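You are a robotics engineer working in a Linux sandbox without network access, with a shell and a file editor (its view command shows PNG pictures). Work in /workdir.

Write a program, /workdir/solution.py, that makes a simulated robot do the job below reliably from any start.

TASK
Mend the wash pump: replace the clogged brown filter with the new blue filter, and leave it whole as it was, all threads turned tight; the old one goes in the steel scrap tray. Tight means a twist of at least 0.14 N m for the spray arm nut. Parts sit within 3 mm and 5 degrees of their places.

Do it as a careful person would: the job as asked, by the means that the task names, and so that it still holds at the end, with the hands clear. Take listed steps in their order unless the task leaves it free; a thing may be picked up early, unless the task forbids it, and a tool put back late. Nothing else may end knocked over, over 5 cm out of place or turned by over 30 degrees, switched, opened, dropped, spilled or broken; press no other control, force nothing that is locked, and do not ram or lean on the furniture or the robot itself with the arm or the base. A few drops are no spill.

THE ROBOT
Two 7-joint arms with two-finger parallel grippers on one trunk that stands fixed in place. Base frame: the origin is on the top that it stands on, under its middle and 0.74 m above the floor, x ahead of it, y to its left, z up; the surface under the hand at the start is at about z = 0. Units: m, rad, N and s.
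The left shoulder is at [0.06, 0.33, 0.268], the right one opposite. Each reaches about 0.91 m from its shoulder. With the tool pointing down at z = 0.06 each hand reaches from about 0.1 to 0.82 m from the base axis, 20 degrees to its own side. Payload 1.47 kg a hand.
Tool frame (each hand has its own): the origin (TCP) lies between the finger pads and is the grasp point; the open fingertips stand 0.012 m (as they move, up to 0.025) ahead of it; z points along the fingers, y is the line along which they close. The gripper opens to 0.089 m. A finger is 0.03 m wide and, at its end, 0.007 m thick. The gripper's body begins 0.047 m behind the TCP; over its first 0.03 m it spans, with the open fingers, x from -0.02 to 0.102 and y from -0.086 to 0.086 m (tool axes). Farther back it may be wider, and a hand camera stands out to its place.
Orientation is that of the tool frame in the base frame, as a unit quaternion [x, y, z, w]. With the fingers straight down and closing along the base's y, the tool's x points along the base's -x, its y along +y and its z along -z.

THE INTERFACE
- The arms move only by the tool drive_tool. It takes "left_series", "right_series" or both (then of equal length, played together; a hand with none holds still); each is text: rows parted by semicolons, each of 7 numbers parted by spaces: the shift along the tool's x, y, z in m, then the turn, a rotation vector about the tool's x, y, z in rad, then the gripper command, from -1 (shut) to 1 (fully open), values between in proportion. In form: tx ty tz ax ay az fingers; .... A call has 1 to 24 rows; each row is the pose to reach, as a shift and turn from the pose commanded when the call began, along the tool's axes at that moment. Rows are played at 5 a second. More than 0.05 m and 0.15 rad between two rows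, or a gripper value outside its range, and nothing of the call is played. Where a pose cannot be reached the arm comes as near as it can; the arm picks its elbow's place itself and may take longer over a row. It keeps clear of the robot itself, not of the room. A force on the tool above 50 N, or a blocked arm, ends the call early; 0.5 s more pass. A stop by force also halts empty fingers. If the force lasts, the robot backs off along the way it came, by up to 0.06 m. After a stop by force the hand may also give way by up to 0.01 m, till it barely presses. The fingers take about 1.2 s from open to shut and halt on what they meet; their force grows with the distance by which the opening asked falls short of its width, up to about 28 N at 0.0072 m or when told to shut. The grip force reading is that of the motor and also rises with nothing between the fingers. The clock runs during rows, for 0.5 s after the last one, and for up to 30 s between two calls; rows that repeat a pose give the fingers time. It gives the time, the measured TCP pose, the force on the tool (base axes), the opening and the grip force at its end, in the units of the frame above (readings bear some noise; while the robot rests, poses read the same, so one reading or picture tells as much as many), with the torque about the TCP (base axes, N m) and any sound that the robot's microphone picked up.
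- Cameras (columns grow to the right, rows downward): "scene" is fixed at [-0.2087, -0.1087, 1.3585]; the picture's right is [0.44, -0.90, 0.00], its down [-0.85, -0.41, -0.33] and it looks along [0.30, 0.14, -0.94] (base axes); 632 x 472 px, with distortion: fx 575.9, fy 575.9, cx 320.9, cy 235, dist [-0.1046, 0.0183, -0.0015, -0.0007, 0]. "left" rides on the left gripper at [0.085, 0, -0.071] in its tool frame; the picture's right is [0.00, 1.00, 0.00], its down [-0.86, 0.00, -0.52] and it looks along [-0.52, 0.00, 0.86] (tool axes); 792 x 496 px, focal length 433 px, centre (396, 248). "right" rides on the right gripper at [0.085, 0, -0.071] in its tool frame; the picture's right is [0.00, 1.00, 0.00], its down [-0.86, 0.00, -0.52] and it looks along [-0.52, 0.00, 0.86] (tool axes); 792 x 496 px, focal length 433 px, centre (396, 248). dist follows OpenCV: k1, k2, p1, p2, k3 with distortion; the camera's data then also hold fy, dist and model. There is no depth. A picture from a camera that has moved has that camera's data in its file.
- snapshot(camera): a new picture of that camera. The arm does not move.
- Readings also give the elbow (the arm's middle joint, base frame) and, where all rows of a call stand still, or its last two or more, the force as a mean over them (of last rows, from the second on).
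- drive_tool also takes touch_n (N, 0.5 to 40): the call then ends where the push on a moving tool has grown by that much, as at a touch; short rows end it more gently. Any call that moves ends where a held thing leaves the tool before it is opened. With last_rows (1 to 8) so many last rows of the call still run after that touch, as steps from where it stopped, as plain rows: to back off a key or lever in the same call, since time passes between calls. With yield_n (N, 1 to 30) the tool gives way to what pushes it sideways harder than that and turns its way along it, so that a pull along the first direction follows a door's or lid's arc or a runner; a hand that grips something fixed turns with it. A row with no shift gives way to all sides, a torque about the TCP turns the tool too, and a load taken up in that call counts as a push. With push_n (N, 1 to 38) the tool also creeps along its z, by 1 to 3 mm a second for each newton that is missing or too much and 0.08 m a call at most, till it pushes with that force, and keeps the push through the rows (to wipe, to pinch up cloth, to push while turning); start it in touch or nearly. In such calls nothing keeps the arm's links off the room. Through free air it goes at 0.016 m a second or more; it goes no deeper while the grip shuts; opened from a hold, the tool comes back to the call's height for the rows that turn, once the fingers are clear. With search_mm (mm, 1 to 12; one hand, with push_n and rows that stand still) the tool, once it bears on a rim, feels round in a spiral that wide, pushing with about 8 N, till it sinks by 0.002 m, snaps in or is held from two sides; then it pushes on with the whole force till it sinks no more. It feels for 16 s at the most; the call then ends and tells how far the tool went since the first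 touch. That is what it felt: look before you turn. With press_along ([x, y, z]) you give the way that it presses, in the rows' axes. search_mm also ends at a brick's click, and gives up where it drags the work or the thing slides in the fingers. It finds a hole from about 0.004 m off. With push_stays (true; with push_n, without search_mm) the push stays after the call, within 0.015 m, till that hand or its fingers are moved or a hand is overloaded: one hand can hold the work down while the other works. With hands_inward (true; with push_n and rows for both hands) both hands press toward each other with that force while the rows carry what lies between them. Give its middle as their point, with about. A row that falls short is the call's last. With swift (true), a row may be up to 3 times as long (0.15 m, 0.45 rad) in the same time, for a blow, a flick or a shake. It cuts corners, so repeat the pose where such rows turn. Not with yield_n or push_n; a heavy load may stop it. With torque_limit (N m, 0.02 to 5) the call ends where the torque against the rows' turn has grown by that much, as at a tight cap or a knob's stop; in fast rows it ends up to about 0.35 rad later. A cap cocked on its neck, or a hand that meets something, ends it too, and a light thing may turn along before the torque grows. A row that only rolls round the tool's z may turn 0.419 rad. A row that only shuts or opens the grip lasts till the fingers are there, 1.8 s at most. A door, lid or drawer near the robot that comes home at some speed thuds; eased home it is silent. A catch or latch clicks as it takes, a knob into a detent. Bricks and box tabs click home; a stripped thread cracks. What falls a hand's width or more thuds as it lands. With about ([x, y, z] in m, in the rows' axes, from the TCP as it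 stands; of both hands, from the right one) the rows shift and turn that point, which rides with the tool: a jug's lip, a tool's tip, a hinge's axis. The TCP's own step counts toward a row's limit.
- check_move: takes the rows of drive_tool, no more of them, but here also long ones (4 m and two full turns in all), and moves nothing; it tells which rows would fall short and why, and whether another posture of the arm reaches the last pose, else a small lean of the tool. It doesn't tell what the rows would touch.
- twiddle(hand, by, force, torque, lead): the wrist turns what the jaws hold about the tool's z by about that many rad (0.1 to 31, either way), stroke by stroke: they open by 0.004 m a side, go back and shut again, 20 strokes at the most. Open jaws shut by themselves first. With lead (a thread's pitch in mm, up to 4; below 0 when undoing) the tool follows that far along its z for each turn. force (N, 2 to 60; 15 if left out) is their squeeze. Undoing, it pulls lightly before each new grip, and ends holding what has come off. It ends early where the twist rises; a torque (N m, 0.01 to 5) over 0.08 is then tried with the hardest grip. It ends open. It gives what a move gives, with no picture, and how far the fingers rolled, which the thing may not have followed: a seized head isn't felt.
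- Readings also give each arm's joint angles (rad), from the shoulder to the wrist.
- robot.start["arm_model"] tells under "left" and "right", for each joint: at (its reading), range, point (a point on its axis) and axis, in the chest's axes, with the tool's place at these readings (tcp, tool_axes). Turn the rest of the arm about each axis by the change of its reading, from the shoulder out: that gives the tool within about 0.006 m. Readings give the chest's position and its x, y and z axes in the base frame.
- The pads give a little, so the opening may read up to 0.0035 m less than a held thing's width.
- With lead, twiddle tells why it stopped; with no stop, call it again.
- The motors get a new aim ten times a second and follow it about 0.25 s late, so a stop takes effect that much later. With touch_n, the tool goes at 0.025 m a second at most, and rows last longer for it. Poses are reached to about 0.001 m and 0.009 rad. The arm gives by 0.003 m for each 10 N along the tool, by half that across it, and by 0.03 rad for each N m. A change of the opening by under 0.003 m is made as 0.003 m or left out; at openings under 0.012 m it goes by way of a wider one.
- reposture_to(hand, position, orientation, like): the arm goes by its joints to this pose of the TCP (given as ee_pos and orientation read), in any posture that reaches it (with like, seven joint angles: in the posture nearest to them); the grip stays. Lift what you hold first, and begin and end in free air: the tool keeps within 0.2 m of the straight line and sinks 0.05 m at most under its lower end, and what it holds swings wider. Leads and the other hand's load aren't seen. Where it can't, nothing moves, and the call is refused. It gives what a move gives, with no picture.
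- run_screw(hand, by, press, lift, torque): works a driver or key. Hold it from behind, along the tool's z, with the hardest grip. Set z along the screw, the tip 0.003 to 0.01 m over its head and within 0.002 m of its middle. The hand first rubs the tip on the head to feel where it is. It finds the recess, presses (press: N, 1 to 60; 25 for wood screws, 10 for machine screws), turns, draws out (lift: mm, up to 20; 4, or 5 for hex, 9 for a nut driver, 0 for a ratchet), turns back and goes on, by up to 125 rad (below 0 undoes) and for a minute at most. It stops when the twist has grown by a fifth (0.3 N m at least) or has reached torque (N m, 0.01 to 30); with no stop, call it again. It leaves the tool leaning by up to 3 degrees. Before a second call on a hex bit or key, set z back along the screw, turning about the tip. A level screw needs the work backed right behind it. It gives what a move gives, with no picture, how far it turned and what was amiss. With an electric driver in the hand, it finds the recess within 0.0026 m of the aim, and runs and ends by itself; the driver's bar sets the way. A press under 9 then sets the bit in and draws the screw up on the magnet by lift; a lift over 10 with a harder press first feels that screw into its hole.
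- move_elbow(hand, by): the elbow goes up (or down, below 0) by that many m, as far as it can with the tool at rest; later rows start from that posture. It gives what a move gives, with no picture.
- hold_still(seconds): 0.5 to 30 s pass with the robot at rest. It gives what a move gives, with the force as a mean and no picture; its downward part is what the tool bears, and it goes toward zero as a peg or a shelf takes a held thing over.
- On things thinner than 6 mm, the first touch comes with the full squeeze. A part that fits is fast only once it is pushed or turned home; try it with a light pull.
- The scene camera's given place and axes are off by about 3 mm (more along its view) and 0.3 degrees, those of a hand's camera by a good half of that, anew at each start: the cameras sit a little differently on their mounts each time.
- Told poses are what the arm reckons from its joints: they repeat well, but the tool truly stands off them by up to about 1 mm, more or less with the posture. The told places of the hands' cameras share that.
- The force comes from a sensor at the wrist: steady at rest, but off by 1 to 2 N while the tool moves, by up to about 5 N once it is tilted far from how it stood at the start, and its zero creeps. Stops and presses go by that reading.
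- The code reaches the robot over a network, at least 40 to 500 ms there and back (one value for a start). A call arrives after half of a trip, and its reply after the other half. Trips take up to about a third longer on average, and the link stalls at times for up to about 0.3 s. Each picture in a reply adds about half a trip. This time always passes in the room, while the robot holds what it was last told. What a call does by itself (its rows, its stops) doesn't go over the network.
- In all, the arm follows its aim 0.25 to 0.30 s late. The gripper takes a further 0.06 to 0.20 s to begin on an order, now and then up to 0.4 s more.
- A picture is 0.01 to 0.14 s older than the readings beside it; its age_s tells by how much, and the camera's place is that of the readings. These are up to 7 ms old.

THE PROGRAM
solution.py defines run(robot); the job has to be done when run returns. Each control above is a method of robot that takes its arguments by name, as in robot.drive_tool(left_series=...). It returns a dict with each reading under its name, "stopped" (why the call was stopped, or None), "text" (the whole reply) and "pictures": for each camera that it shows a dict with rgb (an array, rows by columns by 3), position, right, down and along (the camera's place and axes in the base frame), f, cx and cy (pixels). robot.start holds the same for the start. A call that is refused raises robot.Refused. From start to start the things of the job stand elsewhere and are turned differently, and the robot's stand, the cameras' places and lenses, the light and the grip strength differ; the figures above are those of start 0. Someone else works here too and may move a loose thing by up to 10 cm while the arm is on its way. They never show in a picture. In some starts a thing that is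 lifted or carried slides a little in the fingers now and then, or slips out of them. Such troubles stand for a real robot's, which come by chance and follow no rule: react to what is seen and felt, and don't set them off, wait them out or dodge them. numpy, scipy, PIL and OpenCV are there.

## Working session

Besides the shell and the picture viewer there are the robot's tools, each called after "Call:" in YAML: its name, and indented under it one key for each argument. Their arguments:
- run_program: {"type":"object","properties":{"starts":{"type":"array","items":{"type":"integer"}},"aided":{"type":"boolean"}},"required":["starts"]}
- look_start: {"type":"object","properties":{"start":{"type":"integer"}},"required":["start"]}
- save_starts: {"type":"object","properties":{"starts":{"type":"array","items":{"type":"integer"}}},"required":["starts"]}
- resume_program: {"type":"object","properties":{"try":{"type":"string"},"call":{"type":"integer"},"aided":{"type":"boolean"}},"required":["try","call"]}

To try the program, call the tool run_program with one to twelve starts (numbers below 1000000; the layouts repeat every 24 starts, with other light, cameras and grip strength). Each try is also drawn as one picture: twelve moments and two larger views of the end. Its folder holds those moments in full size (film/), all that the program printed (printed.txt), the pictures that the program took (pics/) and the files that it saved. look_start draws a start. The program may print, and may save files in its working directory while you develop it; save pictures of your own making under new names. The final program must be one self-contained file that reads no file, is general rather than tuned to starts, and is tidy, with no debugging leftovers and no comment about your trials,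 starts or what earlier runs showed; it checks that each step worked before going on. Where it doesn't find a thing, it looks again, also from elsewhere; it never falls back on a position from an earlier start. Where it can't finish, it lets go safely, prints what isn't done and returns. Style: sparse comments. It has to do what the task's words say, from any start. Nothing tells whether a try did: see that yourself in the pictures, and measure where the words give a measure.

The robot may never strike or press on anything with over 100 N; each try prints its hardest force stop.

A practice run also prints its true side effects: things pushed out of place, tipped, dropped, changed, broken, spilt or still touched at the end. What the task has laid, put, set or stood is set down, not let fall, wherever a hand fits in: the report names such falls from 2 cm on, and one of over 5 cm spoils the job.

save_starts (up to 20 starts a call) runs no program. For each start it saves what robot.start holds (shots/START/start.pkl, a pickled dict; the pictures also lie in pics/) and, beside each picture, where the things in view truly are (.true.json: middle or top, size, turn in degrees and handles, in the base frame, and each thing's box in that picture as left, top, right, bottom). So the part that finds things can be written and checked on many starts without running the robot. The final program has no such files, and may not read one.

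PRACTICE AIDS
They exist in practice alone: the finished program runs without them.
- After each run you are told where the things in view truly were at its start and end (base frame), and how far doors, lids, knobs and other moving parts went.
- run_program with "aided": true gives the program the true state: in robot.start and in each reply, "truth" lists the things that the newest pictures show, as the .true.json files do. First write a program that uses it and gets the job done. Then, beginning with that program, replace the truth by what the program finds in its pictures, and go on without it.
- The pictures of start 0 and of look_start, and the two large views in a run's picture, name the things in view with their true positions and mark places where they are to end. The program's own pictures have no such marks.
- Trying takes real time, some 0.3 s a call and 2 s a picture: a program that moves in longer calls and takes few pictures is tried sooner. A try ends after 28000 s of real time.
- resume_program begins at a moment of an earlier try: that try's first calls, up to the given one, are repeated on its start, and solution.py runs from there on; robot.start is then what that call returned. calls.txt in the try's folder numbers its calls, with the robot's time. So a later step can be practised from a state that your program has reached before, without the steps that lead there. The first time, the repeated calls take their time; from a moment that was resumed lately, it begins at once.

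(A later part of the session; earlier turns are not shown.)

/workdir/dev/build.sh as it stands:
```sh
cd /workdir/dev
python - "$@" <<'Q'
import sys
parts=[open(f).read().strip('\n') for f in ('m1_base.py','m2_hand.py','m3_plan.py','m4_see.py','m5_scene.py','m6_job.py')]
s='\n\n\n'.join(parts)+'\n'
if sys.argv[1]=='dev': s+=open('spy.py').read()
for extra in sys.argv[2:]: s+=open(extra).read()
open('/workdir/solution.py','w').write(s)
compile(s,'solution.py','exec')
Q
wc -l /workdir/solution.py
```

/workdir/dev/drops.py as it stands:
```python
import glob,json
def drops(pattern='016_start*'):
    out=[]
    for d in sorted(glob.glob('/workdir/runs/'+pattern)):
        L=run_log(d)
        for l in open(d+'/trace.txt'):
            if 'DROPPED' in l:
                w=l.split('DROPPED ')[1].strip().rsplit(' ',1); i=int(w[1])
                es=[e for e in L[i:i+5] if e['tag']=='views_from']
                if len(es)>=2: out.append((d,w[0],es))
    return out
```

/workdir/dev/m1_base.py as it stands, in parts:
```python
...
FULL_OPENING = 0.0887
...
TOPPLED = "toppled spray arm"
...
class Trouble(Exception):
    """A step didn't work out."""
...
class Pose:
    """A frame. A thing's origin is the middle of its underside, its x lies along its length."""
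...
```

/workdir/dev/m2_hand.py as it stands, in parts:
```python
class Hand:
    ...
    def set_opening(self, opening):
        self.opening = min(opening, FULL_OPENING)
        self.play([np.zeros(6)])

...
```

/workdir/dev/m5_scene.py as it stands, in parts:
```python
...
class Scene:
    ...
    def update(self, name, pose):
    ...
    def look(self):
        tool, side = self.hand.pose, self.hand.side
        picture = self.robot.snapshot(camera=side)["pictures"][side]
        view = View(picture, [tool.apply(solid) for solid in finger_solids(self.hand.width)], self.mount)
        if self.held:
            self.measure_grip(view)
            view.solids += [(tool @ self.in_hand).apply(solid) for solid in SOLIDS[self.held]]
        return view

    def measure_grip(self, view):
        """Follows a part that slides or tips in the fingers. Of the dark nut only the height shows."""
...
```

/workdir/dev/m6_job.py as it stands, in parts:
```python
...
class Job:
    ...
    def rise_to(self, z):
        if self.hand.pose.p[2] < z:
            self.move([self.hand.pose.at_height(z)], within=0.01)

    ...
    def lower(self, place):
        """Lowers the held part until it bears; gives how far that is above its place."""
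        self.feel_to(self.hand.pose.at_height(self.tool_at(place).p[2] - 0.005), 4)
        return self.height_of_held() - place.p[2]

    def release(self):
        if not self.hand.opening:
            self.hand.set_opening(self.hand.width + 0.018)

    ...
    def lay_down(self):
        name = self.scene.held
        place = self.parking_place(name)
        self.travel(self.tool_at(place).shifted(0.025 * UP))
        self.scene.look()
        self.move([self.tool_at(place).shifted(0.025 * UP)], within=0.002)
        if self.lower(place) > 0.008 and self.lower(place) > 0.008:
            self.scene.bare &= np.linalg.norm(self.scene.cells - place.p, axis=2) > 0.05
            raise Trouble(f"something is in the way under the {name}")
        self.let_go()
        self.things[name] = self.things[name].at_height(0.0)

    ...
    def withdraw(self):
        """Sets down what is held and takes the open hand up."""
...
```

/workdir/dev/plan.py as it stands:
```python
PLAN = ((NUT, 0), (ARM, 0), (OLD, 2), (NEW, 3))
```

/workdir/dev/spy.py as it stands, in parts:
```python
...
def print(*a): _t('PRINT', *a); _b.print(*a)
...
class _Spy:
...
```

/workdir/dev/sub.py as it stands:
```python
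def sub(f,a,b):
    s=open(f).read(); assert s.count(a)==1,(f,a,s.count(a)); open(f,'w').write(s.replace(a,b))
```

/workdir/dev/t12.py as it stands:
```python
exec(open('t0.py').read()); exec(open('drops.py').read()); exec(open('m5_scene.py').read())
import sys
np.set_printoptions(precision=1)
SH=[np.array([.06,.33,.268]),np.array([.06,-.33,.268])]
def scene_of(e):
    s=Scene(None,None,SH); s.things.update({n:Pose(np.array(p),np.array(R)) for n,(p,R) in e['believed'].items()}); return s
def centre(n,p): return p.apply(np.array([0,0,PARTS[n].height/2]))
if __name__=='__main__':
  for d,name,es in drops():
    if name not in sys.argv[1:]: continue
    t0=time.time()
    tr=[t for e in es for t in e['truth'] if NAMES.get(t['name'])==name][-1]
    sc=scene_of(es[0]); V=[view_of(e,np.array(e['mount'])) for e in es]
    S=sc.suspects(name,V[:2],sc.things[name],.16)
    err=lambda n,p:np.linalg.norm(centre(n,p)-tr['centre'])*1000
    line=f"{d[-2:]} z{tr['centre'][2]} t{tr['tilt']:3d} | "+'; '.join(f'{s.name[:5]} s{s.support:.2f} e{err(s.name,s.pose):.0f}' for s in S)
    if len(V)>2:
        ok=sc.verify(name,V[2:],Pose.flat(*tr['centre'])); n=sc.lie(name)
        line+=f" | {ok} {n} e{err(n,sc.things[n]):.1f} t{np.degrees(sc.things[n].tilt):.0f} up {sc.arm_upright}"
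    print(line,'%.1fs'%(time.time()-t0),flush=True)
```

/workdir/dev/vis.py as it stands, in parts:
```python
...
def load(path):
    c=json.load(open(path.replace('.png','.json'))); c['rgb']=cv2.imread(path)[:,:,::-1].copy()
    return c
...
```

```bash
cd /workdir/dev && (time python t12.py "spray arm" "blue filter" "brown filter" nut > o3.txt) 2>&1 | grep real; cut -c1-170 o3.txt | tail -60; grep -n "slipped" ../runs/021_start57/trace.txt; grep -l "toppled spray arm \[" ../runs/0*/printed.txt
```

```text
real	7m13.741s
48 z0.062 t  0 | nut s0.63 e3 | True nut e0.9 t0 up True 2.0s
48 z0.063 t180 | spray s0.92 e2 | True spray arm e3.7 t0 up False 19.0s
48 z0.036 t 16 | brown s0.87 e3 | True brown filter e1.5 t17 up True 21.8s
49 z0.062 t  0 | nut s0.64 e1 | True nut e1.1 t0 up True 1.8s
49 z0.063 t180 | spray s0.96 e1 | True spray arm e2.6 t0 up False 19.5s
49 z0.034 t 18 | brown s0.89 e3 | True brown filter e1.3 t19 up True 23.1s
50 z0.062 t180 | nut s0.63 e3 | False nut e81.5 t0 up True 2.1s
50 z0.011 t  0 | spray s0.97 e2 | True spray arm e1.8 t0 up True 20.1s
50 z0.035 t 15 | brown s0.92 e3 | True brown filter e1.6 t16 up True 21.6s
51 z0.062 t  0 | nut s0.56 e3 | True nut e0.9 t0 up True 1.8s
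51 z0.063 t  0 | spray s0.98 e1 | True spray arm e1.1 t0 up True 19.1s
51 z0.08 t 16 | blue  s0.98 e1 | True blue filter e0.6 t17 up True 26.7s
52 z0.062 t  0 | nut s0.67 e2 | True nut e1.1 t0 up True 1.9s
52 z0.062 t  2 | spray s0.88 e2 | True spray arm e1.4 t0 up True 21.7s
53 z0.062 t  0 | nut s0.73 e4 | True nut e1.6 t0 up True 2.0s
53 z0.063 t  0 | spray s0.94 e1 | True spray arm e1.8 t0 up True 20.7s
53 z0.034 t 14 | brown s0.89 e4 | True brown filter e2.0 t14 up True 21.2s
54 z0.01 t  0 | nut s0.79 e4 | True nut e1.2 t0 up True 1.7s
54 z0.012 t179 | spray s0.86 e2 | True spray arm e2.0 t0 up False 16.7s
54 z0.048 t 33 | brown s0.82 e1 | True brown filter e0.7 t31 up True 18.4s
54 z0.033 t 17 | blue  s0.95 e1 | True blue filter e1.6 t17 up True 22.8s
55 z0.062 t  0 | nut s0.73 e2; nut s0.52 e99 | True nut e1.6 t0 up True 1.6s
55 z0.063 t  1 | spray s0.92 e1 | True spray arm e0.8 t0 up True 19.1s
55 z0.015 t  0 | blue  s0.97 e2 | True blue filter e1.4 t0 up True 28.0s
56 z0.062 t  0 | nut s0.74 e2 | True nut e1.6 t0 up True 1.6s
56 z0.012 t178 | spray s0.98 e1 | True spray arm e1.5 t0 up False 15.5s
56 z0.034 t 18 | brown s0.81 e3 | True brown filter e1.3 t19 up True 19.8s
57 z0.07 t 88 | nut s0.56 e3 | False nut e84.1 t0 up True 1.7s
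57 z0.073 t 88 | toppl s0.96 e1; toppl s0.73 e177 | True toppled spray arm e1.3 t5 up False 19.7s
57 z0.105 t 50 | brown s0.88 e2 | True brown filter e0.4 t48 up True 20.6s
74: 140  211.3 PRINT Trying again: the spray arm slipped out of the fingers.
169: 303  505.6 PRINT Trying again: the spray arm slipped out of the fingers.
../runs/019_start56/printed.txt
../runs/021_start57/printed.txt
```

```bash
cd /workdir/dev && sed -n 298,306p ../runs/021_start57/calls.txt | cut -c1-150; grep -n "slipped" ../runs/019_start56/trace.txt; grep -n "toppled" ../runs/019_start56/printed.txt | head -3; cat > mkres.py <<'E'
import json,sys
d,n=sys.argv[1],int(sys.argv[2]); body=sys.argv[3]
e=json.load(open(f'/workdir/runs/{d}/log.json'))[n]
open('res.py','w').write(f'''

def run(robot):
    np.set_printoptions(suppress=True, precision=4)
    spy = _Spy(robot); spy.start = dict(robot.start); spy.start.setdefault('arm_model', {{s: {{'point': [[0.06, y, 0.0]]}} for s, y in (('left', .33), ('right', -.33))}})
    job = Job(spy)
    job.things.update({{n: Pose(np.array(p), np.array(R)) for n, (p, R) in {e['believed']!r}.items()}})
    job.scene.mount = np.array({e['mount']!r}); job.arm_yaw = 0.0
    try:
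        job.hand.set_opening(FULL_OPENING); job.rise_to(0.3)
        {body}
    except Trouble as t:
        print('STOPPED', t)
    job.withdraw()
''')
E
sed -n 165,175p ../runs/021_start57/trace.txt | cut -c1-120
```

```text
298 494.6 s snapshot
299 499.1 s drive_tool
300 500.7 s drive_tool
301 502.3 s hold_still
302 504.0 s drive_tool
303 505.6 s hold_still
304 506.9 s drive_tool
305 507.1 s check_move
306 510.7 s drive_tool
74: 139  248.0 PRINT Trying again: the spray arm slipped out of the fingers.
159: 280  557.8 PRINT Trying again: the spray arm slipped out of the fingers.
204: 347  701.8 PRINT Trying again: the spray arm slipped out of the fingers.
11:found again toppled spray arm [0.2854 0.2345 0.    ] err [-0.6 -0.5  0. ] yaw -0.2 tilt 0.0/90 DOWN
12:found again toppled spray arm [0.4201 0.3391 0.    ] err [-0.1 -0.8 -0.1] yaw -0.2 tilt 6.2/90 DOWN
13:found again toppled spray arm [0.42   0.3391 0.    ] err [-0.3 -0.7 -0.1] yaw -0.2 tilt 6.3/90 DOWN
 295  490.2 look d064_fetch-take-approach-still_there
 295  490.2     yes spray arm sup 0.92 seen 0.78 doubt 0.10 [0.3297 0.4795 0.    ] err [-1.3 -1.5  0. ] yaw 0.1 tilt 0.0
 298  494.5 look d065_fetch-take
 298  494.5     grip spray arm [ 0.9  0.1 24.7] [0.3305 0.4799 0.0309] err [-0.5 -0.1  0.9] yaw 0.0 tilt 0.2/0
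 303  505.6 PRINT Trying again: the spray arm slipped out of the fingers.
 307  510.7 look d066_find_again-views_from
 310  515.0 look d067_find_again-views_from
 310  515.0 suspects 5s 
          toppled spray arm 0.94 1.9 [0.2432 0.2792 0.001 ] err [-0.4 -0.2  1. ] yaw -0.3 tilt 2.1/90 
          toppled spray arm 0.76 1.0 [ 0.1094  0.3293 -0.006 ] err [-135.6   49.9   -6.1] yaw -0.5 tilt 5.4/90 
          toppled spray arm 0.87 0.9 [0.3708 0.2316 0.0015] err [127.8 -47.7   1.5] yaw -0.2 tilt 1.1/90
```

```bash
cd /workdir/dev && python mkres.py 021_start57 66 "job.scene.mark_bare(job.sweep(False)); job.find_again(ARM); job.transfer(ARM, job.seat); job.transfer(NUT, job.screw_on)" && bash build.sh dev res.py
```

```text
1522 /workdir/solution.py
```

Call:
resume_program:
  try: "021_start57"
  call: 303
  aided: true

```text
start 57: the program ran to its end; ended at 962 s after 281 calls; force stops 0; side effects: none; picture: runs/024_start57/film.png
truly, at the start (base frame, m): blue filter middle [0.178, 0.498, 0.015], turned -57.0 degrees; white spray arm middle [0.17, 0.15, 0.087], turned -90.0 degrees; spray arm nut middle [0.17, 0.15, 0.11], turned -90.0 degrees; clogged brown filter middle [0.17, 0.15, 0.061], turned -90.0 degrees; pump scrap top [0.2, -0.16, 0.004], turned -90.0 degrees; leaflet middle [0.47, 0.153, 0.133], turned -80.0 degrees; wash pump middle [0.17, 0.141, 0.057], turned -90.0 degrees; steel scrap tray middle [0.2, -0.16, 0.011], turned -90.0 degrees
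truly, at the end (base frame, m): blue filter middle [0.178, 0.498, 0.015], turned -57.0 degrees; white spray arm middle [0.17, 0.149, 0.087], turned -90.0 degrees; spray arm nut middle [0.17, 0.15, 0.11], turned -85.0 degrees; clogged brown filter middle [0.169, 0.15, 0.061], turned -90.0 degrees; pump scrap top [0.2, -0.16, 0.004], turned -90.0 degrees; wash pump middle [0.17, 0.142, 0.057], turned -90.0 degrees; leaflet middle [0.471, 0.153, 0.133], turned -81.0 degrees; steel scrap tray middle [0.2, -0.16, 0.011], turned -90.0 degrees
found again toppled spray arm [0.2426 0.2793 0.    ] err [-0.4  0.3  0. ] yaw -0.3 tilt 0.0/90 DOWN
Trying again: something is in the way under the toppled spray arm.
Trying again: something is in the way under the toppled spray arm.
found again toppled spray arm [ 0.3512 -0.0792  0.    ] err [-1.4 -0.1 -0.1] yaw -0.3 tilt 5.9/90 DOWN
turned over
found again spray arm [0.4103 0.5106 0.    ] err [-0.7  0.6  0. ] yaw -0.2 tilt 0.0/0 up
```

```bash
cd /workdir && grep -vE "^ {10}|look d" runs/024_start57/trace.txt | head -60 | cut -c1-170; grep -E "stopped|thud|sound" runs/024_start57/calls2.txt | cut -c1-330 | head -20; grep -E "tight" runs/024_start57/trace.txt
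```

```text
  21  533.7 suspects 7s 
  30  554.3 suspects 9s 
  30  554.3 PRINT found again toppled spray arm [0.2426 0.2793 0.    ] err [-0.4  0.3  0. ] yaw -0.3 tilt 0.0/90 DOWN
  30  554.3 grasp toppled spray arm [-0.055   0.      0.0442] tilt 0.10 0.023
  33  567.9     yes toppled spray arm sup 0.64 seen 1.00 doubt 0.21 [0.2428 0.2784 0.    ] err [-0.2 -0.6  0. ] yaw -0.3 tilt 0.0/90
  38  572.5     yes toppled spray arm sup 0.61 seen 0.72 doubt 0.19 [0.2425 0.2784 0.    ] err [-0.5 -0.6  0. ] yaw -0.3 tilt 0.0/90
  40  575.1     yes toppled spray arm sup 0.55 seen 0.41 doubt 0.32 [0.2423 0.2776 0.    ] err [-0.7 -1.4  0. ] yaw -0.9 tilt 0.0/90
  43  578.7     grip toppled spray arm [-56.2   1.   33.9] [0.2448 0.2758 0.0343] err [-0.9 -1.8 12.2] yaw 0.2 tilt 4.7/90
  43  578.7 parking toppled spray arm [0.3  0.18 0.  ] 105
  46  583.6     grip toppled spray arm [-55.9   1.9  34.7] [0.2984 0.1795 0.0251] err [-2.7  0.1 18.1] yaw 0.8 tilt 1.5/91
  48  586.1 lower toppled spray arm 15.1 [-0.1 -0.2 -0.1]
  49  587.3 lower toppled spray arm 13.5 [-0.1 -0.1  0.5]
  49  587.3 PRINT Trying again: something is in the way under the toppled spray arm.
  49  587.3 parking toppled spray arm [0.34 0.45 0.  ] -150
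  53  595.3     grip toppled spray arm [-55.9   1.2  37.2] [0.3389 0.4505 0.0225] err [ 0.5 -1.5 15.5] yaw 0.8 tilt 1.2/91
  55  597.9 lower toppled spray arm 14.6 [-0.1 -0.1  0. ]
  56  598.9 lower toppled spray arm 14.3 [ 0.  -0.2  0.3]
  56  598.9 PRINT Trying again: something is in the way under the toppled spray arm.
  56  598.9 parking toppled spray arm [ 0.35 -0.08  0.  ] 90
  60  609.5     grip toppled spray arm [-53.6   0.8  41.8] [ 0.3495 -0.0811  0.0194] err [-1.4 -1.1  9.4] yaw -0.2 tilt 2.6/90
  62  612.3 lower toppled spray arm 8.8 [ 0.  -0.2 -0.1]
  63  613.4 lower toppled spray arm 7.7 [ 0.  -0.1  0.6]
  72  623.9 suspects 6s 
  81  643.5 suspects 11s 
  81  643.5 PRINT found again toppled spray arm [ 0.3512 -0.0792  0.    ] err [-1.4 -0.1 -0.1] yaw -0.3 tilt 5.9/90 DOWN
  81  643.5 grasp toppled spray arm [0.    0.    0.043] tilt 0.00 0.038
  84  658.3     yes toppled spray arm sup 0.60 seen 0.83 doubt 0.40 [ 0.352  -0.0779  0.    ] err [-0.5  1.2 -0.1] yaw -0.4 tilt 5.9/90
  89  662.8     yes toppled spray arm sup 0.62 seen 0.83 doubt 0.38 [ 0.3518 -0.0767  0.    ] err [-0.7  2.3 -0.1] yaw -0.3 tilt 5.9/90
  92  666.6     yes toppled spray arm sup 0.53 seen 0.55 doubt 0.99 [ 0.3513 -0.0768 -0.    ] err [-1.2  2.3 -0.1] yaw -0.5 tilt 5.9/90
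  95  670.4     grip toppled spray arm [ 0.6  0.6 36.6] [ 0.3507 -0.077   0.0365] err [-1.3  2.1  5.3] yaw -0.3 tilt 6.5/89
  95  670.4 meet [0.3188 0.3039 0.28  ]
  99  679.6     grip toppled spray arm [ 0.5  0.1 38.5] [0.318  0.3046 0.2568] err [-0.  -1.6  4.8] yaw -0.1 tilt 0.6/92
 112  704.6     yes spray arm sup 0.78 seen 0.90 doubt 0.60 [0.3251 0.3048 0.2728] err [0.4 2.  2.8] yaw -0.1 tilt 1.6/180
 112  704.6 nozzles False
 115  711.3     yes spray arm sup 0.88 seen 0.90 doubt 0.55 [0.3143 0.3075 0.2716] err [0.3 0.5 2.6] yaw -0.4 tilt 0.7/1
 115  711.3 nozzles True
 125  737.4 PRINT turned over
 125  737.4 parking spray arm [0.41 0.51 0.  ] 0
 128  743.0     grip spray arm [-0.4  1.1 26.5] [0.4101 0.5099 0.0253] err [-0.9 -0.1  1.3] yaw 0.3 tilt 0.6/0
 130  746.3 lower spray arm 0.9 [-0.2 -0.1  1.1]
 139  757.2 suspects 6s 
 148  776.7 suspects 8s 
 148  776.7 nozzles True
 148  776.7 PRINT found again spray arm [0.4103 0.5106 0.    ] err [-0.7  0.6  0. ] yaw -0.2 tilt 0.0/0 up
 148  776.7 grasp spray arm [0.    0.    0.026] tilt 0.00 0.058
 151  788.4     yes spray arm sup 0.95 seen 0.90 doubt 0.16 [0.41   0.5102 0.    ] err [-1.   0.2  0. ] yaw -0.3 tilt 0.0/0
 153  789.7     yes spray arm sup 0.93 seen 0.90 doubt 0.12 [0.4095 0.5101 0.    ] err [-1.5  0.1  0. ] yaw -0.2 tilt 0.0/0
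 158  794.9     yes spray arm sup 0.94 seen 0.78 doubt 0.10 [0.4091 0.51   0.    ] err [-1.9 -0.   0. ] yaw -0.2 tilt 0.0/0
 161  799.2     grip spray arm [ 0.1  0.3 25.8] [0.4099 0.5103 0.031 ] err [-1.1 -0.7  1. ] yaw -0.2 tilt 0.2/0
 165  808.7     grip spray arm [ 0.3  0.7 25.6] [0.1695 0.1502 0.1262] err [-0.5  0.2  1.2] yaw -0.0 tilt 0.5/0
 165  808.7     yes pump sup 0.91 seen 0.35 doubt 0.19 [0.1694 0.1499 0.    ] err [-0.6 -0.1  0. ] yaw 0.1 tilt 0.0/0
 170  816.1 lower spray arm 0.8 [-0.1  0.1  1. ]
 173  818.8     yes pump sup 0.91 seen 0.52 doubt 0.16 [0.1699 0.1498 0.    ] err [-0.1 -0.2  0. ] yaw 0.1 tilt 0.0/0
 173  818.8     yes spray arm sup 0.94 seen 0.82 doubt 0.32 [0.1703 0.1485 0.0776] err [ 0.3 -0.5  1.6] yaw 0.1 tilt 0.0/0
 173  818.8 grasp nut [0.    0.    0.026] tilt 0.00 0.054
 176  822.5     yes nut sup 0.73 seen 1.00 doubt 0.16 [0.299  0.0187 0.    ] err [-0.  -0.3  0. ] yaw 0.0 tilt 0.0/0
 181  826.4     yes nut sup 0.72 seen 1.00 doubt 0.14 [0.2986 0.019  0.    ] err [-0.4 -0.   0. ] yaw 0.0 tilt 0.0/0
 186  831.8     yes nut sup 0.60 seen 1.00 doubt 0.13 [0.2985 0.019  0.    ] err [-0.5  0.   0. ] yaw 0.0 tilt 0.0/0
 189  835.6     grip nut [ 0.2  0.  24.9] [0.2985 0.0187 0.0309] err [-0.5 -0.3  0.9] yaw 0.0 tilt 0.0/0
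 192  839.1     grip nut [ 0.2  0.  24.9] [0.1703 0.1501 0.1273] err [0.3 0.1 1.3] yaw 0.0 tilt 0.2/0
48 drive_tool fetch>lay_down>lower t=586.1 [0.3162, 0.126, 0.049] q=[0.497, -0.084, 0.18, 2.74, 0.035, 0.504, -0.677] F=[-0.1, -0.2, -0.1] T=[0.01, -0.01, -0.01] w=0.0161  stopped in row 4 (left hand): the force on the tool changed by as much as was asked; the c []
49 drive_tool fetch>lay_down>lower t=587.3 [0.3157, 0.1266, 0.0481] q=[0.499, -0.087, 0.176, 2.751, 0.052, 0.487, -0.696] F=[-0.1, -0.1, 0.5] T=[0.06, -0.02, -0.01] w=0.0161  stopped in row 3 (left hand): the force on the tool changed by as much as was asked; the c []
55 drive_tool lay_down>lower t=597.9 [0.3903, 0.4795, 0.0497] q=[-0.211, 0.026, -0.216, 2.604, 0.03, 0.548, 0.056] F=[-0.1, -0.1, 0.0] T=[0.05, -0.04, 0.0] w=0.0161  stopped in row 4 (left hand): the force on the tool changed by as much as was asked; the c []
56 drive_tool lay_down>lower t=598.9 [0.3906, 0.4796, 0.0496] q=[-0.211, 0.028, -0.216, 2.604, 0.03, 0.546, 0.056] F=[0.0, -0.2, 0.3] T=[0.06, -0.03, -0.01] w=0.0161  stopped in row 2 (left hand): the force on the tool changed by as much as was asked; the c []
62 drive_tool lay_down>lower t=612.3 [0.3502, -0.1369, 0.0462] q=[0.696, 0.585, 0.375, 1.817, -0.319, 0.871, -0.34] F=[0.0, -0.2, -0.1] T=[0.01, 0.01, -0.01] w=0.0161  stopped in row 5 (left hand): the force on the tool changed by as much as was asked; the c []
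63 drive_tool lay_down>lower t=613.4 [0.3505, -0.1377, 0.045] q=[0.698, 0.59, 0.374, 1.812, -0.321, 0.871, -0.339] F=[0.0, -0.1, 0.6] T=[0.06, -0.02, -0.02] w=0.0161  stopped in row 2 (left hand): the force on the tool changed by as much as was asked; the c []
130 drive_tool fetch>lay_down>lower t=746.3 [0.4104, 0.5101, 0.0274] q=[-0.604, 0.157, 0.124, 2.543, -0.059, 0.428, -0.428] F=[-0.2, -0.1, 1.1] T=[0.0, 0.03, -0.02] w=0.042  stopped in row 7 (left hand): the force on the tool changed by as much as was asked; the c []
170 drive_tool seat>thread_on>lower t=816.1 [0.1703, 0.1506, 0.1024] q=[0.517, -0.953, 0.634, 3.054, 0.616, 1.021, -1.004] F=[-0.1, 0.1, 1.0] T=[0.07, 0.0, 0.0] w=0.042  stopped in row 12 (left hand): the force on the tool changed by as much as was asked; the  []
197 drive_tool screw_on>thread_on>lower t=844.8 [0.17, 0.1501, 0.1359] q=[0.405, -1.089, 0.661, 2.978, 0.62, 1.22, -0.517] F=[0.0, -0.2, 1.2] T=[0.06, 0.03, 0.0] w=0.0379  stopped in row 5 (left hand): the force on the tool changed by as much as was asked; the c []
267 drive_tool screw_on>turn_nut t=948.7 [0.1701, 0.1496, 0.1264] q=[0.398, -1.072, 0.702, 2.99, 0.651, 1.192, -0.302] F=[2.5, -1.9, 0.3] T=[0.09, -0.03, -0.05] w=0.0379  stopped in row 7 (left hand): the torque grew by the amount asked; the commanded pose is n []
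 278  958.3 tight True [0.   0.08 0.25]
```

```bash
cd /workdir/dev && python - <<'E'
from sub import sub
sub('m5_scene.py',"""        if self.held:
            self.measure_grip(view)
            view.solids +=""","""        if self.held:
            if self.held != TOPPLED:
                self.measure_grip(view)
            view.solids +=""")
sub('m6_job.py',"""        if self.lower(place) > 0.008 and self.lower(place) > 0.008:
            self.scene.bare""","""        if not self.comes_down(place):
            self.scene.bare""")
sub('m6_job.py',"""        if self.lower(place) > 0.008 and self.lower(place) > 0.008:
            raise Trouble(f"the {name} doesn't go down into the tray")""","""        if not self.comes_down(place):
            raise Trouble(f"the {name} doesn't go down into the tray")""")
sub('m6_job.py',"""    def release(self):""","""    def comes_down(self, place):
        tolerance = 0.018 if self.scene.held == TOPPLED else 0.008
        return any(self.lower(place) < tolerance for _ in range(2))

    def release(self):""")
E
echo "PLAN = ((NUT, 2), (ARM, 3))" > plan.py; bash build.sh dev drop2.py plan.py
```

```text
1558 /workdir/solution.py
```

Call:
run_program:
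  starts: [60,61,62,63,64,65,66,67]
  aided: true

```text
start 60: the program ran to its end; ended at 904 s after 518 calls; force stops 0; side effects: none; picture: runs/025_start60/film.png
truly, at the start (base frame, m): blue filter middle [0.216, 0.391, 0.015], turned 18.0 degrees; white spray arm middle [0.17, 0.15, 0.087], turned -90.0 degrees; spray arm nut middle [0.17, 0.15, 0.11], turned -90.0 degrees; clogged brown filter middle [0.17, 0.15, 0.061], turned -90.0 degrees; pump scrap top [0.2, -0.16, 0.004], turned -90.0 degrees; leaflet middle [0.509, 0.074, 0.133], turned -91.0 degrees; wash pump middle [0.17, 0.141, 0.057], turned -90.0 degrees; steel scrap tray middle [0.2, -0.16, 0.011], turned -90.0 degrees
truly, at the end (base frame, m): blue filter middle [0.216, 0.391, 0.015], turned 18.0 degrees; white spray arm middle [0.17, 0.15, 0.087], turned -90.0 degrees; spray arm nut middle [0.221, 0.113, 0.062], turned 117.0 degrees; clogged brown filter middle [0.17, 0.15, 0.061], turned -90.0 degrees; pump scrap top [0.2, -0.16, 0.004], turned -90.0 degrees; wash pump middle [0.17, 0.142, 0.057], turned -90.0 degrees; leaflet middle [0.509, 0.074, 0.133], turned -91.0 degrees; steel scrap tray middle [0.2, -0.16, 0.011], turned -90.0 degrees
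Trying again: the nut slipped out of the fingers.
Trying again: the nut is nowhere to be seen.
Trying again: the nut is nowhere to be seen.
Trying again: the nut is nowhere to be seen.
Trying again: the nut is nowhere to be seen.
STOPPED the nut is nowhere to be seen

start 61: the program ran to its end; ended at 535 s after 339 calls; force stops 0; side effects: none; picture: runs/025_start61/film.png
truly, at the start (base frame, m): blue filter middle [0.318, 0.453, 0.015], turned 163.0 degrees; white spray arm middle [0.17, 0.15, 0.087], turned -90.0 degrees; spray arm nut middle [0.17, 0.15, 0.11], turned -90.0 degrees; clogged brown filter middle [0.17, 0.15, 0.061], turned -90.0 degrees; pump scrap top [0.2, -0.16, 0.004], turned -90.0 degrees; leaflet middle [0.541, 0.148, 0.133], turned -93.0 degrees; wash pump middle [0.17, 0.141, 0.057], turned -90.0 degrees; steel scrap tray middle [0.2, -0.16, 0.011], turned -90.0 degrees
truly, at the end (base frame, m): blue filter middle [0.318, 0.453, 0.015], turned 163.0 degrees; white spray arm middle [0.329, 0.009, 0.011], turned -75.0 degrees; spray arm nut middle [0.321, 0.18, 0.01], turned -176.0 degrees; clogged brown filter middle [0.17, 0.15, 0.061], turned -91.0 degrees; pump scrap top [0.2, -0.16, 0.004], turned -90.0 degrees; leaflet middle [0.541, 0.148, 0.133], turned -93.0 degrees; wash pump middle [0.17, 0.141, 0.057], turned -90.0 degrees; steel scrap tray middle [0.2, -0.16, 0.011], turned -90.0 degrees
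Trying again: the nut slipped out of the fingers.
found again nut [0.2396 0.1354 0.0514] err [ 0.6  0.4 -0.6] yaw 0.0 tilt 0.0/180 up
Trying again: the nut slipped out of the fingers.
found again nut [0.24   0.1354 0.0515] err [ 0.   0.4 -0.5] yaw 0.0 tilt 0.0/180 up
Trying again: the spray arm slipped out of the fingers.
found again spray arm [0.2184 0.094  0.0521] err [0.4 0.  0.1] yaw -0.2 tilt 0.0/0 up
Trying again: the spray arm slipped out of the fingers.
found again spray arm [0.2137 0.1011 0.0521] err [0.7 0.1 0.1] yaw -0.0 tilt 0.0/0 up
Trying again: the spray arm slipped out of the fingers.
found again spray arm [0.2154 0.1025 0.052 ] err [ 0.4  0.5 -0. ] yaw -0.4 tilt 0.0/0 up

start 62: the program ran to its end; ended at 951 s after 475 calls; force stops 0; side effects: none; picture: runs/025_start62/film.png
truly, at the start (base frame, m): blue filter middle [0.247, 0.406, 0.015], turned -23.0 degrees; white spray arm middle [0.17, 0.15, 0.087], turned -90.0 degrees; spray arm nut middle [0.17, 0.15, 0.11], turned -90.0 degrees; clogged brown filter middle [0.17, 0.15, 0.061], turned -90.0 degrees; pump scrap top [0.2, -0.16, 0.004], turned -90.0 degrees; leaflet middle [0.459, 0.042, 0.133], turned -83.0 degrees
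truly, at the end (base frame, m): blue filter middle [0.247, 0.406, 0.015], turned -23.0 degrees; white spray arm middle [0.17, 0.15, 0.087], turned -90.0 degrees; spray arm nut middle [0.215, 0.099, 0.062], turned 118.0 degrees; clogged brown filter middle [0.17, 0.15, 0.061], turned -90.0 degrees; pump scrap top [0.2, -0.16, 0.004], turned -90.0 degrees; wash pump middle [0.17, 0.141, 0.057], turned -90.0 degrees; leaflet middle [0.459, 0.042, 0.133], turned -83.0 degrees; steel scrap tray middle [0.2, -0.16, 0.011], turned -90.0 degrees
Trying again: the nut slipped out of the fingers.
Trying again: the nut is nowhere to be seen.
Trying again: the nut is nowhere to be seen.
Trying again: the nut is nowhere to be seen.
Trying again: the nut is nowhere to be seen.
STOPPED the nut is nowhere to be seen

start 63: the program ran to its end; ended at 846 s after 500 calls; force stops 0; side effects: pump arm was dropped, not set down; picture: runs/025_start63/film.png
truly, at the start (base frame, m): blue filter middle [0.225, 0.438, 0.015], turned 66.0 degrees; white spray arm middle [0.17, 0.15, 0.087], turned -90.0 degrees; spray arm nut middle [0.17, 0.15, 0.11], turned -90.0 degrees; clogged brown filter middle [0.17, 0.15, 0.061], turned -90.0 degrees; pump scrap top [0.2, -0.16, 0.004], turned -90.0 degrees; leaflet middle [0.478, 0.136, 0.133], turned -80.0 degrees; wash pump middle [0.17, 0.141, 0.057], turned -90.0 degrees; steel scrap tray middle [0.2, -0.16, 0.011], turned -90.0 degrees
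truly, at the end (base frame, m): blue filter middle [0.225, 0.438, 0.015], turned 66.0 degrees; white spray arm middle [0.451, 0.482, 0.011], turned -150.0 degrees; spray arm nut middle [0.29, 0.001, 0.01], turned -5.0 degrees; clogged brown filter middle [0.17, 0.15, 0.061], turned -90.0 degrees; pump scrap top [0.2, -0.16, 0.004], turned -90.0 degrees; leaflet middle [0.478, 0.136, 0.133], turned -80.0 degrees; steel scrap tray middle [0.2, -0.16, 0.011], turned -90.0 degrees
Trying again: the nut slipped out of the fingers.
found again nut [0.225  0.0828 0.0506] err [ 1.  -1.2 -1.4] yaw -0.0 tilt 0.0/0 up
found again nut [0.2248 0.0826 0.0505] err [ 0.8 -1.4 -1.5] yaw -0.0 tilt 0.0/0 up
found again nut [0.225  0.0829 0.0501] err [ 1.  -1.1 -1.9] yaw -0.0 tilt 0.0/0 up
found again nut [0.2249 0.0827 0.0495] err [ 0.9 -1.3 -2.5] yaw -0.0 tilt 0.0/0 up
Trying again: the nut slipped out of the fingers.
found again nut [0.2345 0.0646 0.0507] err [ 0.5 -1.4 -1.3] yaw 0.0 tilt 0.0/0 up
Trying again: the spray arm slipped out of the fingers.
found again spray arm [0.2342 0.1541 0.0523] err [ 0.2 -0.9  0.3] yaw -0.4 tilt 0.0/0 up
found again spray arm [0.4508 0.4888 0.    ] err [ 0.8 -1.2  0. ] yaw 0.3 tilt 0.0/0 up
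Trying again: the spray arm slipped out of the fingers.
found again spray arm [0.294  0.1853 0.    ] err [ 1.  -1.7  0. ] yaw 0.4 tilt 0.0/0 up
found again spray arm [0.4496 0.4895 0.    ] err [ 0.6 -0.5  0. ] yaw 0.2 tilt 0.0/0 up
Trying again: the spray arm slipped out of the fingers.
found again spray arm [0.2937 0.1687 0.    ] err [ 0.7 -1.3  0. ] yaw 0.4 tilt 0.0/0 up
found again spray arm [0.4395 0.4483 0.    ] err [ 0.5 -0.7  0. ] yaw 0.3 tilt 0.0/0 up

start 64: the program ran to its end; ended at 608 s after 326 calls; force stops 0; side effects: none; picture: runs/025_start64/film.png
truly, at the start (base frame, m): white spray arm middle [0.17, 0.15, 0.087], turned -90.0 degrees; spray arm nut middle [0.17, 0.15, 0.11], turned -90.0 degrees; clogged brown filter middle [0.17, 0.15, 0.061], turned -90.0 degrees; pump scrap top [0.2, -0.16, 0.004], turned -90.0 degrees; leaflet middle [0.424, 0.029, 0.133], turned -93.0 degrees; wash pump middle [0.17, 0.141, 0.057], turned -90.0 degrees; steel scrap tray middle [0.2, -0.16, 0.011], turned -90.0 degrees
truly, at the end (base frame, m): blue filter middle [0.223, 0.521, 0.015], turned -130.0 degrees; white spray arm middle [0.351, 0.39, 0.011], turned 15.0 degrees; spray arm nut middle [0.251, -0.001, 0.01], turned 13.0 degrees; clogged brown filter middle [0.17, 0.149, 0.061], turned -90.0 degrees; pump scrap top [0.2, -0.16, 0.004], turned -90.0 degrees; wash pump middle [0.17, 0.141, 0.057], turned -90.0 degrees; steel scrap tray middle [0.2, -0.16, 0.011], turned -90.0 degrees; leaflet middle [0.424, 0.029, 0.133], turned -93.0 degrees
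Trying again: the nut slipped out of the fingers.
found again nut [ 0.2672 -0.0303  0.    ] err [ 0.2 -0.3  0. ] yaw -0.0 tilt 0.0/0 up
Trying again: the nut slipped out of the fingers.
found again nut [ 0.2659 -0.0116  0.    ] err [-0.1  0.4  0. ] yaw -0.0 tilt 0.0/0 up
Trying again: the spray arm slipped out of the fingers.
found again spray arm [0.231  0.2263 0.0523] err [1.  0.3 0.3] yaw -0.2 tilt 0.0/0 up
Trying again: the spray arm slipped out of the fingers.
found again spray arm [0.2227 0.2096 0.0521] err [0.7 0.6 0.1] yaw 0.3 tilt 0.0/0 up
Trying again: the spray arm slipped out of the fingers.
found again spray arm [0.2242 0.2108 0.052 ] err [ 0.2 -0.2 -0. ] yaw 0.6 tilt 0.0/0 up

start 65: the program ran to its end; ended at 2350 s after 1220 calls; force stops 0; side effects: none; picture: runs/025_start65/film.png
truly, at the start (base frame, m): blue filter middle [0.279, 0.425, 0.015], turned -139.0 degrees; white spray arm middle [0.17, 0.15, 0.087], turned -90.0 degrees; spray arm nut middle [0.17, 0.15, 0.11], turned -90.0 degrees; clogged brown filter middle [0.17, 0.15, 0.061], turned -90.0 degrees; pump scrap top [0.2, -0.16, 0.004], turned -90.0 degrees; leaflet middle [0.525, 0.273, 0.133], turned -83.0 degrees; wash pump middle [0.17, 0.141, 0.057], turned -90.0 degrees
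truly, at the end (base frame, m): blue filter middle [0.279, 0.425, 0.015], turned -139.0 degrees; white spray arm middle [0.324, 0.169, 0.021], turned -83.0 degrees; spray arm nut middle [0.341, 0.029, 0.01], turned -25.0 degrees; clogged brown filter middle [0.17, 0.15, 0.061], turned -90.0 degrees; pump scrap top [0.2, -0.16, 0.004], turned -90.0 degrees; leaflet middle [0.525, 0.273, 0.133], turned -83.0 degrees; wash pump middle [0.17, 0.141, 0.057], turned -90.0 degrees; steel scrap tray middle [0.2, -0.16, 0.011], turned -90.0 degrees
oppled spray arm [0.3254 0.1688 0.    ] err [ 1.4 -0.2  0. ] yaw -0.4 tilt 0.0/90 DOWN
found again toppled spray arm [0.3253 0.1689 0.    ] err [ 1.3 -0.1  0. ] yaw -0.4 tilt 0.0/90 DOWN
found again toppled spray arm [0.3253 0.1691 0.    ] err [1.3 0.1 0. ] yaw -0.4 tilt 0.0/90 DOWN
Trying again: the toppled spray arm can't be got at.
found again toppled spray arm [0.3252 0.1691 0.    ] err [1.2 0.1 0. ] yaw -0.4 tilt 0.0/90 DOWN
found again toppled spray arm [0.3253 0.1689 0.    ] err [ 1.3 -0.1  0. ] yaw -0.4 tilt 0.0/90 DOWN
found again toppled spray arm [0.3252 0.1693 0.    ] err [1.2 0.3 0. ] yaw -0.4 tilt 0.0/90 DOWN
found again toppled spray arm [0.3254 0.1689 0.    ] err [ 1.4 -0.1 -0. ] yaw -0.4 tilt 0.0/90 DOWN
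found again toppled spray arm [0.3255 0.1692 0.    ] err [1.5 0.2 0. ] yaw -0.4 tilt 0.0/90 DOWN
Trying again: the toppled spray arm can't be got at.
found again toppled spray arm [0.3254 0.169  0.    ] err [ 1.4 -0.  -0. ] yaw -0.4 tilt 0.0/90 DOWN
found again toppled spray arm [0.3253 0.1689 0.    ] err [ 1.3 -0.1  0. ] yaw -0.4 tilt 0.0/90 DOWN
found again toppled spray arm [0.3252 0.169  0.    ] err [1.2 0.  0. ] yaw -0.4 tilt 0.0/90 DOWN
found again toppled spray arm [0.3255 0.1691 0.    ] err [1.5 0.1 0. ] yaw -0.4 tilt 0.0/90 DOWN
found again toppled spray arm [0.3251 0.1693 0.    ] err [1.1 0.3 0. ] yaw -0.4 tilt 0.0/90 DOWN
Trying again: the toppled spray arm can't be got at.
found again toppled spray arm [0.3251 0.1691 0.    ] err [1.1 0.1 0. ] yaw -0.4 tilt 0.0/90 DOWN
found again toppled spray arm [0.3255 0.1693 0.    ] err [1.5 0.3 0. ] yaw -0.4 tilt 0.0/90 DOWN
found again toppled spray arm [0.3252 0.1692 0.    ] err [1.2 0.2 0. ] yaw -0.4 tilt 0.0/90 DOWN
found again toppled spray arm [0.3252 0.1691 0.    ] err [1.2 0.1 0. ] yaw -0.4 tilt 0.0/90 DOWN
found again toppled spray arm [0.3253 0.1691 0.    ] err [1.3 0.1 0. ] yaw -0.4 tilt 0.0/90 DOWN
Trying again: the toppled spray arm can't be got at.
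found again toppled spray arm [0.3254 0.1691 0.    ] err [1.4 0.1 0. ] yaw -0.4 tilt 0.0/90 DOWN
found again toppled spray arm [0.3253 0.1693 0.    ] err [1.3 0.3 0. ] yaw -0.4 tilt 0.0/90 DOWN
found again toppled spray arm [0.3252 0.1691 0.    ] err [1.2 0.1 0. ] yaw -0.4 tilt 0.0/90 DOWN
found again toppled spray arm [0.3252 0.1689 0.    ] err [ 1.2 -0.1  0. ] yaw -0.4 tilt 0.0/90 DOWN
found again toppled spray arm [0.3253 0.1689 0.    ] err [ 1.3 -0.1  0. ] yaw -0.4 tilt 0.0/90 DOWN
STOPPED the toppled spray arm can't be got at

start 66: the program ran to its end; ended at 1180 s after 685 calls; force stops 0; side effects: none; picture: runs/025_start66/film.png
truly, at the start (base frame, m): blue filter middle [0.3, 0.419, 0.015], turned 8.0 degrees; white spray arm middle [0.17, 0.15, 0.087], turned -90.0 degrees; spray arm nut middle [0.17, 0.15, 0.11], turned -90.0 degrees; clogged brown filter middle [0.17, 0.15, 0.061], turned -90.0 degrees; pump scrap top [0.2, -0.16, 0.004], turned -90.0 degrees; leaflet middle [0.45, 0.06, 0.133], turned -96.0 degrees; wash pump middle [0.17, 0.141, 0.057], turned -90.0 degrees
truly, at the end (base frame, m): blue filter middle [0.3, 0.419, 0.015], turned 8.0 degrees; white spray arm middle [0.17, 0.15, 0.087], turned -90.0 degrees; spray arm nut middle [0.236, 0.02, 0.01], turned -84.0 degrees; clogged brown filter middle [0.17, 0.15, 0.061], turned -90.0 degrees; pump scrap top [0.2, -0.16, 0.004], turned -90.0 degrees; leaflet middle [0.45, 0.06, 0.133], turned -96.0 degrees; wash pump middle [0.17, 0.141, 0.057], turned -90.0 degrees; steel scrap tray middle [0.2, -0.16, 0.011], turned -90.0 degrees
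Trying again: the nut slipped out of the fingers.
found again nut [0.2358 0.0199 0.    ] err [-0.2 -0.1  0. ] yaw 0.0 tilt 0.0/180 up
found again nut [0.2357 0.0195 0.    ] err [-0.3 -0.5  0. ] yaw 0.0 tilt 0.0/180 up
found again nut [0.2358 0.0194 0.    ] err [-0.2 -0.6  0. ] yaw 0.0 tilt 0.0/180 up
found again nut [0.2357 0.0195 0.    ] err [-0.3 -0.5  0. ] yaw 0.0 tilt 0.0/180 up
found again nut [0.2358 0.0196 0.    ] err [-0.2 -0.4  0. ] yaw 0.0 tilt 0.0/180 up
Trying again: the nut can't be got at.
found again nut [0.2358 0.0197 0.    ] err [-0.2 -0.3  0. ] yaw 0.0 tilt 0.0/180 up
found again nut [0.2357 0.0194 0.    ] err [-0.3 -0.6  0. ] yaw 0.0 tilt 0.0/180 up
found again nut [0.2358 0.0197 0.    ] err [-0.2 -0.3  0. ] yaw 0.0 tilt 0.0/180 up
found again nut [0.2358 0.0197 0.    ] err [-0.2 -0.3  0. ] yaw 0.0 tilt 0.0/180 up
found again nut [0.2357 0.0197 0.    ] err [-0.3 -0.3  0. ] yaw 0.0 tilt 0.0/180 up
Trying again: the nut can't be got at.
found again nut [0.2358 0.0198 0.    ] err [-0.2 -0.2  0. ] yaw 0.0 tilt 0.0/180 up
found again nut [0.2357 0.0196 0.    ] err [-0.3 -0.4  0. ] yaw 0.0 tilt 0.0/180 up
found again nut [0.2356 0.0196 0.    ] err [-0.4 -0.4  0. ] yaw 0.0 tilt 0.0/180 up
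found again nut [0.2357 0.0194 0.    ] err [-0.3 -0.6  0. ] yaw 0.0 tilt 0.0/180 up
found again nut [0.2359 0.0195 0.    ] err [-0.1 -0.5  0. ] yaw 0.0 tilt 0.0/180 up
Trying again: the nut can't be got at.
found again nut [0.2355 0.0197 0.    ] err [-0.5 -0.3  0. ] yaw 0.0 tilt 0.0/180 up
found again nut [0.2356 0.0196 0.    ] err [-0.4 -0.4  0. ] yaw 0.0 tilt 0.0/180 up
found again nut [0.2356 0.0197 0.    ] err [-0.4 -0.3  0. ] yaw 0.0 tilt 0.0/180 up
found again nut [0.2357 0.0196 0.    ] err [-0.3 -0.4  0. ] yaw 0.0 tilt 0.0/180 up
found again nut [0.2356 0.0196 0.    ] err [-0.4 -0.4  0. ] yaw 0.0 tilt 0.0/180 up
Trying again: the nut can't be got at.
found again nut [0.2357 0.0196 0.    ] err [-0.3 -0.4  0. ] yaw 0.0 tilt 0.0/180 up
found again nut [0.2357 0.0197 0.    ] err [-0.3 -0.3  0. ] yaw 0.0 tilt 0.0/180 up
found again nut [0.2357 0.0197 0.    ] err [-0.3 -0.3  0. ] yaw 0.0 tilt 0.0/180 up
found again nut [0.2358 0.0197 0.    ] err [-0.2 -0.3  0. ] yaw 0.0 tilt 0.0/180 up
found again nut [0.2359 0.0197 0.    ] err [-0.1 -0.3  0. ] yaw 0.0 tilt 0.0/180 up
STOPPED the nut can't be got at

start 67: the program ran to its end; ended at 779 s after 412 calls; force stops 0; side effects: none; picture: runs/025_start67/film.png
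truly, at the start (base frame, m): blue filter middle [0.205, 0.473, 0.015], turned -125.0 degrees; white spray arm middle [0.17, 0.15, 0.087], turned -90.0 degrees; spray arm nut middle [0.17, 0.15, 0.11], turned -90.0 degrees; clogged brown filter middle [0.17, 0.15, 0.061], turned -90.0 degrees; pump scrap top [0.2, -0.16, 0.004], turned -90.0 degrees; leaflet middle [0.534, 0.094, 0.133], turned -87.0 degrees; wash pump middle [0.17, 0.141, 0.057], turned -90.0 degrees; steel scrap tray middle [0.2, -0.16, 0.011], turned -90.0 degrees
truly, at the end (base frame, m): blue filter middle [0.205, 0.473, 0.015], turned -125.0 degrees; white spray arm middle [0.17, 0.15, 0.087], turned -90.0 degrees; spray arm nut middle [0.237, 0.135, 0.062], turned 122.0 degrees; clogged brown filter middle [0.17, 0.15, 0.061], turned -90.0 degrees; pump scrap top [0.2, -0.16, 0.004], turned -90.0 degrees; wash pump middle [0.17, 0.142, 0.057], turned -90.0 degrees; leaflet middle [0.534, 0.094, 0.133], turned -87.0 degrees; steel scrap tray middle [0.2, -0.16, 0.011], turned -90.0 degrees
Trying again: the nut slipped out of the fingers.
Trying again: the nut is nowhere to be seen.
Trying again: the nut is nowhere to be seen.
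Trying again: the nut is nowhere to be seen.
Trying again: the nut is nowhere to be seen.
STOPPED the nut is nowhere to be seen
```

```bash
cd /workdir && n=$(grep -n "slipped" runs/025_start65/trace.txt | tail -1 | cut -d: -f1); sed -n "$n,+40p" runs/025_start65/trace.txt | grep -vE "^ {10}|look d.*views_from" | cut -c1-170; echo ==== 63; tail -42 runs/025_start63/trace.txt | grep -vE "^ {10}|look d.*views_from" | cut -c1-170
```

```text
 595  999.8 PRINT Trying again: the spray arm slipped out of the fingers.
 603 1011.1 suspects 6s 
 612 1031.9 suspects 10s 
 612 1031.9 PRINT found again toppled spray arm [0.3251 0.1692 0.    ] err [1.1 0.2 0. ] yaw -0.4 tilt 0.0/90 DOWN
 612 1031.9 grasp toppled spray arm [0.    0.    0.043] tilt 0.00 0.038
 615 1045.2 look d169_fetch-take-approach-still_there
 615 1045.2     yes toppled spray arm sup 0.56 seen 0.83 doubt 0.46 [0.3235 0.1772 0.    ] err [-0.5  8.2  0. ] yaw -0.2 tilt 0.0/90
 617 1047.3 look d170_fetch-take-approach-still_there
 617 1047.3     NO  toppled spray arm sup 0.46 seen 0.83 doubt 0.43 [0.323 0.181 0.   ] err [-1. 12.  0.] yaw -0.2 tilt 0.0/90
 624 1057.7 suspects 6s 
 633 1077.5 suspects 10s 
 633 1077.5 PRINT found again toppled spray arm [0.3253 0.1692 0.    ] err [1.3 0.2 0. ] yaw -0.4 tilt 0.0/90 DOWN
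 633 1077.5 grasp toppled spray arm [0.    0.    0.043] tilt 0.00 0.038
 636 1090.6 look d176_fetch-take-approach-still_there
 636 1090.6     yes toppled spray arm sup 0.55 seen 0.83 doubt 0.45 [0.3236 0.1772 0.    ] err [-0.4  8.2  0. ] yaw -0.2 tilt 0.0/90
 641 1095.7 look d177_fetch-take-approach-still_there
 641 1095.7     NO  toppled spray arm sup 0.46 seen 0.83 doubt 0.43 [0.3232 0.181  0.    ] err [-0.8 12.   0. ] yaw -0.1 tilt 0.0/90
 648 1106.1 suspects 6s 
 657 1125.8 suspects 9s 
 657 1125.8 PRINT found again toppled spray arm [0.3251 0.1691 0.    ] err [1.1 0.1 0. ] yaw -0.4 tilt 0.0/90 DOWN
==== 63
 442  733.0 nozzles True
 442  733.0 PRINT found again spray arm [0.2937 0.1687 0.    ] err [ 0.7 -1.3  0. ] yaw 0.4 tilt 0.0/0 up
 442  733.0 grasp spray arm [0.08   0.     0.0284] tilt 0.20 0.0395
 446  753.3 look d112_fetch-take-approach-still_there
 446  753.3     yes spray arm sup 0.95 seen 1.00 doubt 0.24 [0.2932 0.1668 0.    ] err [ 0.2 -3.2  0. ] yaw 0.2 tilt 0.0/0
 449  756.1 look d113_fetch-take-approach-still_there
 449  756.1     yes spray arm sup 0.92 seen 1.00 doubt 0.23 [0.293  0.1662 0.    ] err [ 0.  -3.8  0. ] yaw 0.2 tilt 0.0/0
 451  759.1 look d114_fetch-take-approach-still_there
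 451  759.1     yes spray arm sup 0.90 seen 0.47 doubt 0.40 [0.2932 0.1641 0.    ] err [ 0.2 -5.9  0. ] yaw 0.4 tilt 0.0/0
 454  763.0 look d115_fetch-take
 454  763.0     grip spray arm [-70.6  -0.8  40.8] [0.2931 0.1693 0.0326] err [ 0.1 -1.7  3.6] yaw -0.5 tilt 1.9/0
 454  763.0 parking spray arm [0.44 0.45 0.  ] 30
 457  769.7 look d116_fetch-lay_down
 457  769.7     grip spray arm [-68.7  -0.   40. ] [0.4422 0.4502 0.0248] err [1.2 0.2 7.8] yaw 0.1 tilt 0.2/2
 459  773.2 lower spray arm 0.3 [ 0.6 -1.   0.3]
 468  785.9 suspects 8s 
 477  807.2 suspects 9s 
 477  807.2 nozzles True
 477  807.2 PRINT found again spray arm [0.4395 0.4483 0.    ] err [ 0.5 -0.7  0. ] yaw 0.3 tilt 0.0/0 up
 477  807.2 grasp spray arm [0.    0.    0.026] tilt 0.00 0.058
 480  822.4 look d122_fetch-take-approach-still_there
 480  822.4     yes spray arm sup 0.95 seen 0.90 doubt 0.16 [0.4383 0.4481 0.    ] err [-0.7 -0.9  0. ] yaw 0.3 tilt 0.0/0
 485  826.4 look d123_fetch-take-approach-still_there
 485  826.4     yes spray arm sup 0.92 seen 0.90 doubt 0.12 [0.4383 0.4481 0.    ] err [-0.7 -0.9  0. ] yaw 0.3 tilt 0.0/0
 488  830.2 look d124_fetch-take-approach-still_there
 488  830.2     yes spray arm sup 0.94 seen 0.78 doubt 0.10 [0.4375 0.4479 0.    ] err [-1.5 -1.1  0. ] yaw 0.3 tilt 0.0/0
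 491  834.6 look d125_fetch-take
 491  834.6     grip spray arm [-0.2  1.  25.6] [0.4389 0.4473 0.0303] err [-0.1 -0.7  1.3] yaw 0.3 tilt 0.4/0
 491  834.6 parking spray arm [0.45 0.48 0.  ] 30
 494  837.4 look d126_park-lay_down
 494  837.4     grip spray arm [-0.6  0.8 25.6] [0.4495 0.48   0.0247] err [-0.5 -1.   1.7] yaw -0.3 tilt 0.3/1
 496  840.8 lower spray arm 0.8 [ 0.2 -1.   0.1]
 499  843.4 look d127_park
 499  843.4     yes spray arm sup 0.93 seen 0.90 doubt 0.16 [0.4505 0.4809 0.    ] err [-0.5 -1.1  0. ] yaw 0.3 tilt 0.0/0
```

```bash
cd /workdir && for d in runs/0*; do if ! grep -q "_drop\|deliberate" $d/solution.py; then c=$(grep -ciE "slip" $d/printed.txt); echo "$(basename $d) $(grep -iE 'slip' $d/printed.txt | sed -E 's/.*the (.*) slipped.*/\1/' | tr '\n' ',')"; fi; done | awk '{n++; if (NF>1) print} END {print n, "runs"}'
```

```text
014_start19 spray arm,
015_start25 spray arm,
015_start26 spray arm,
015_start28 blue filter,
015_start37 spray arm,spray arm,
62 runs
```

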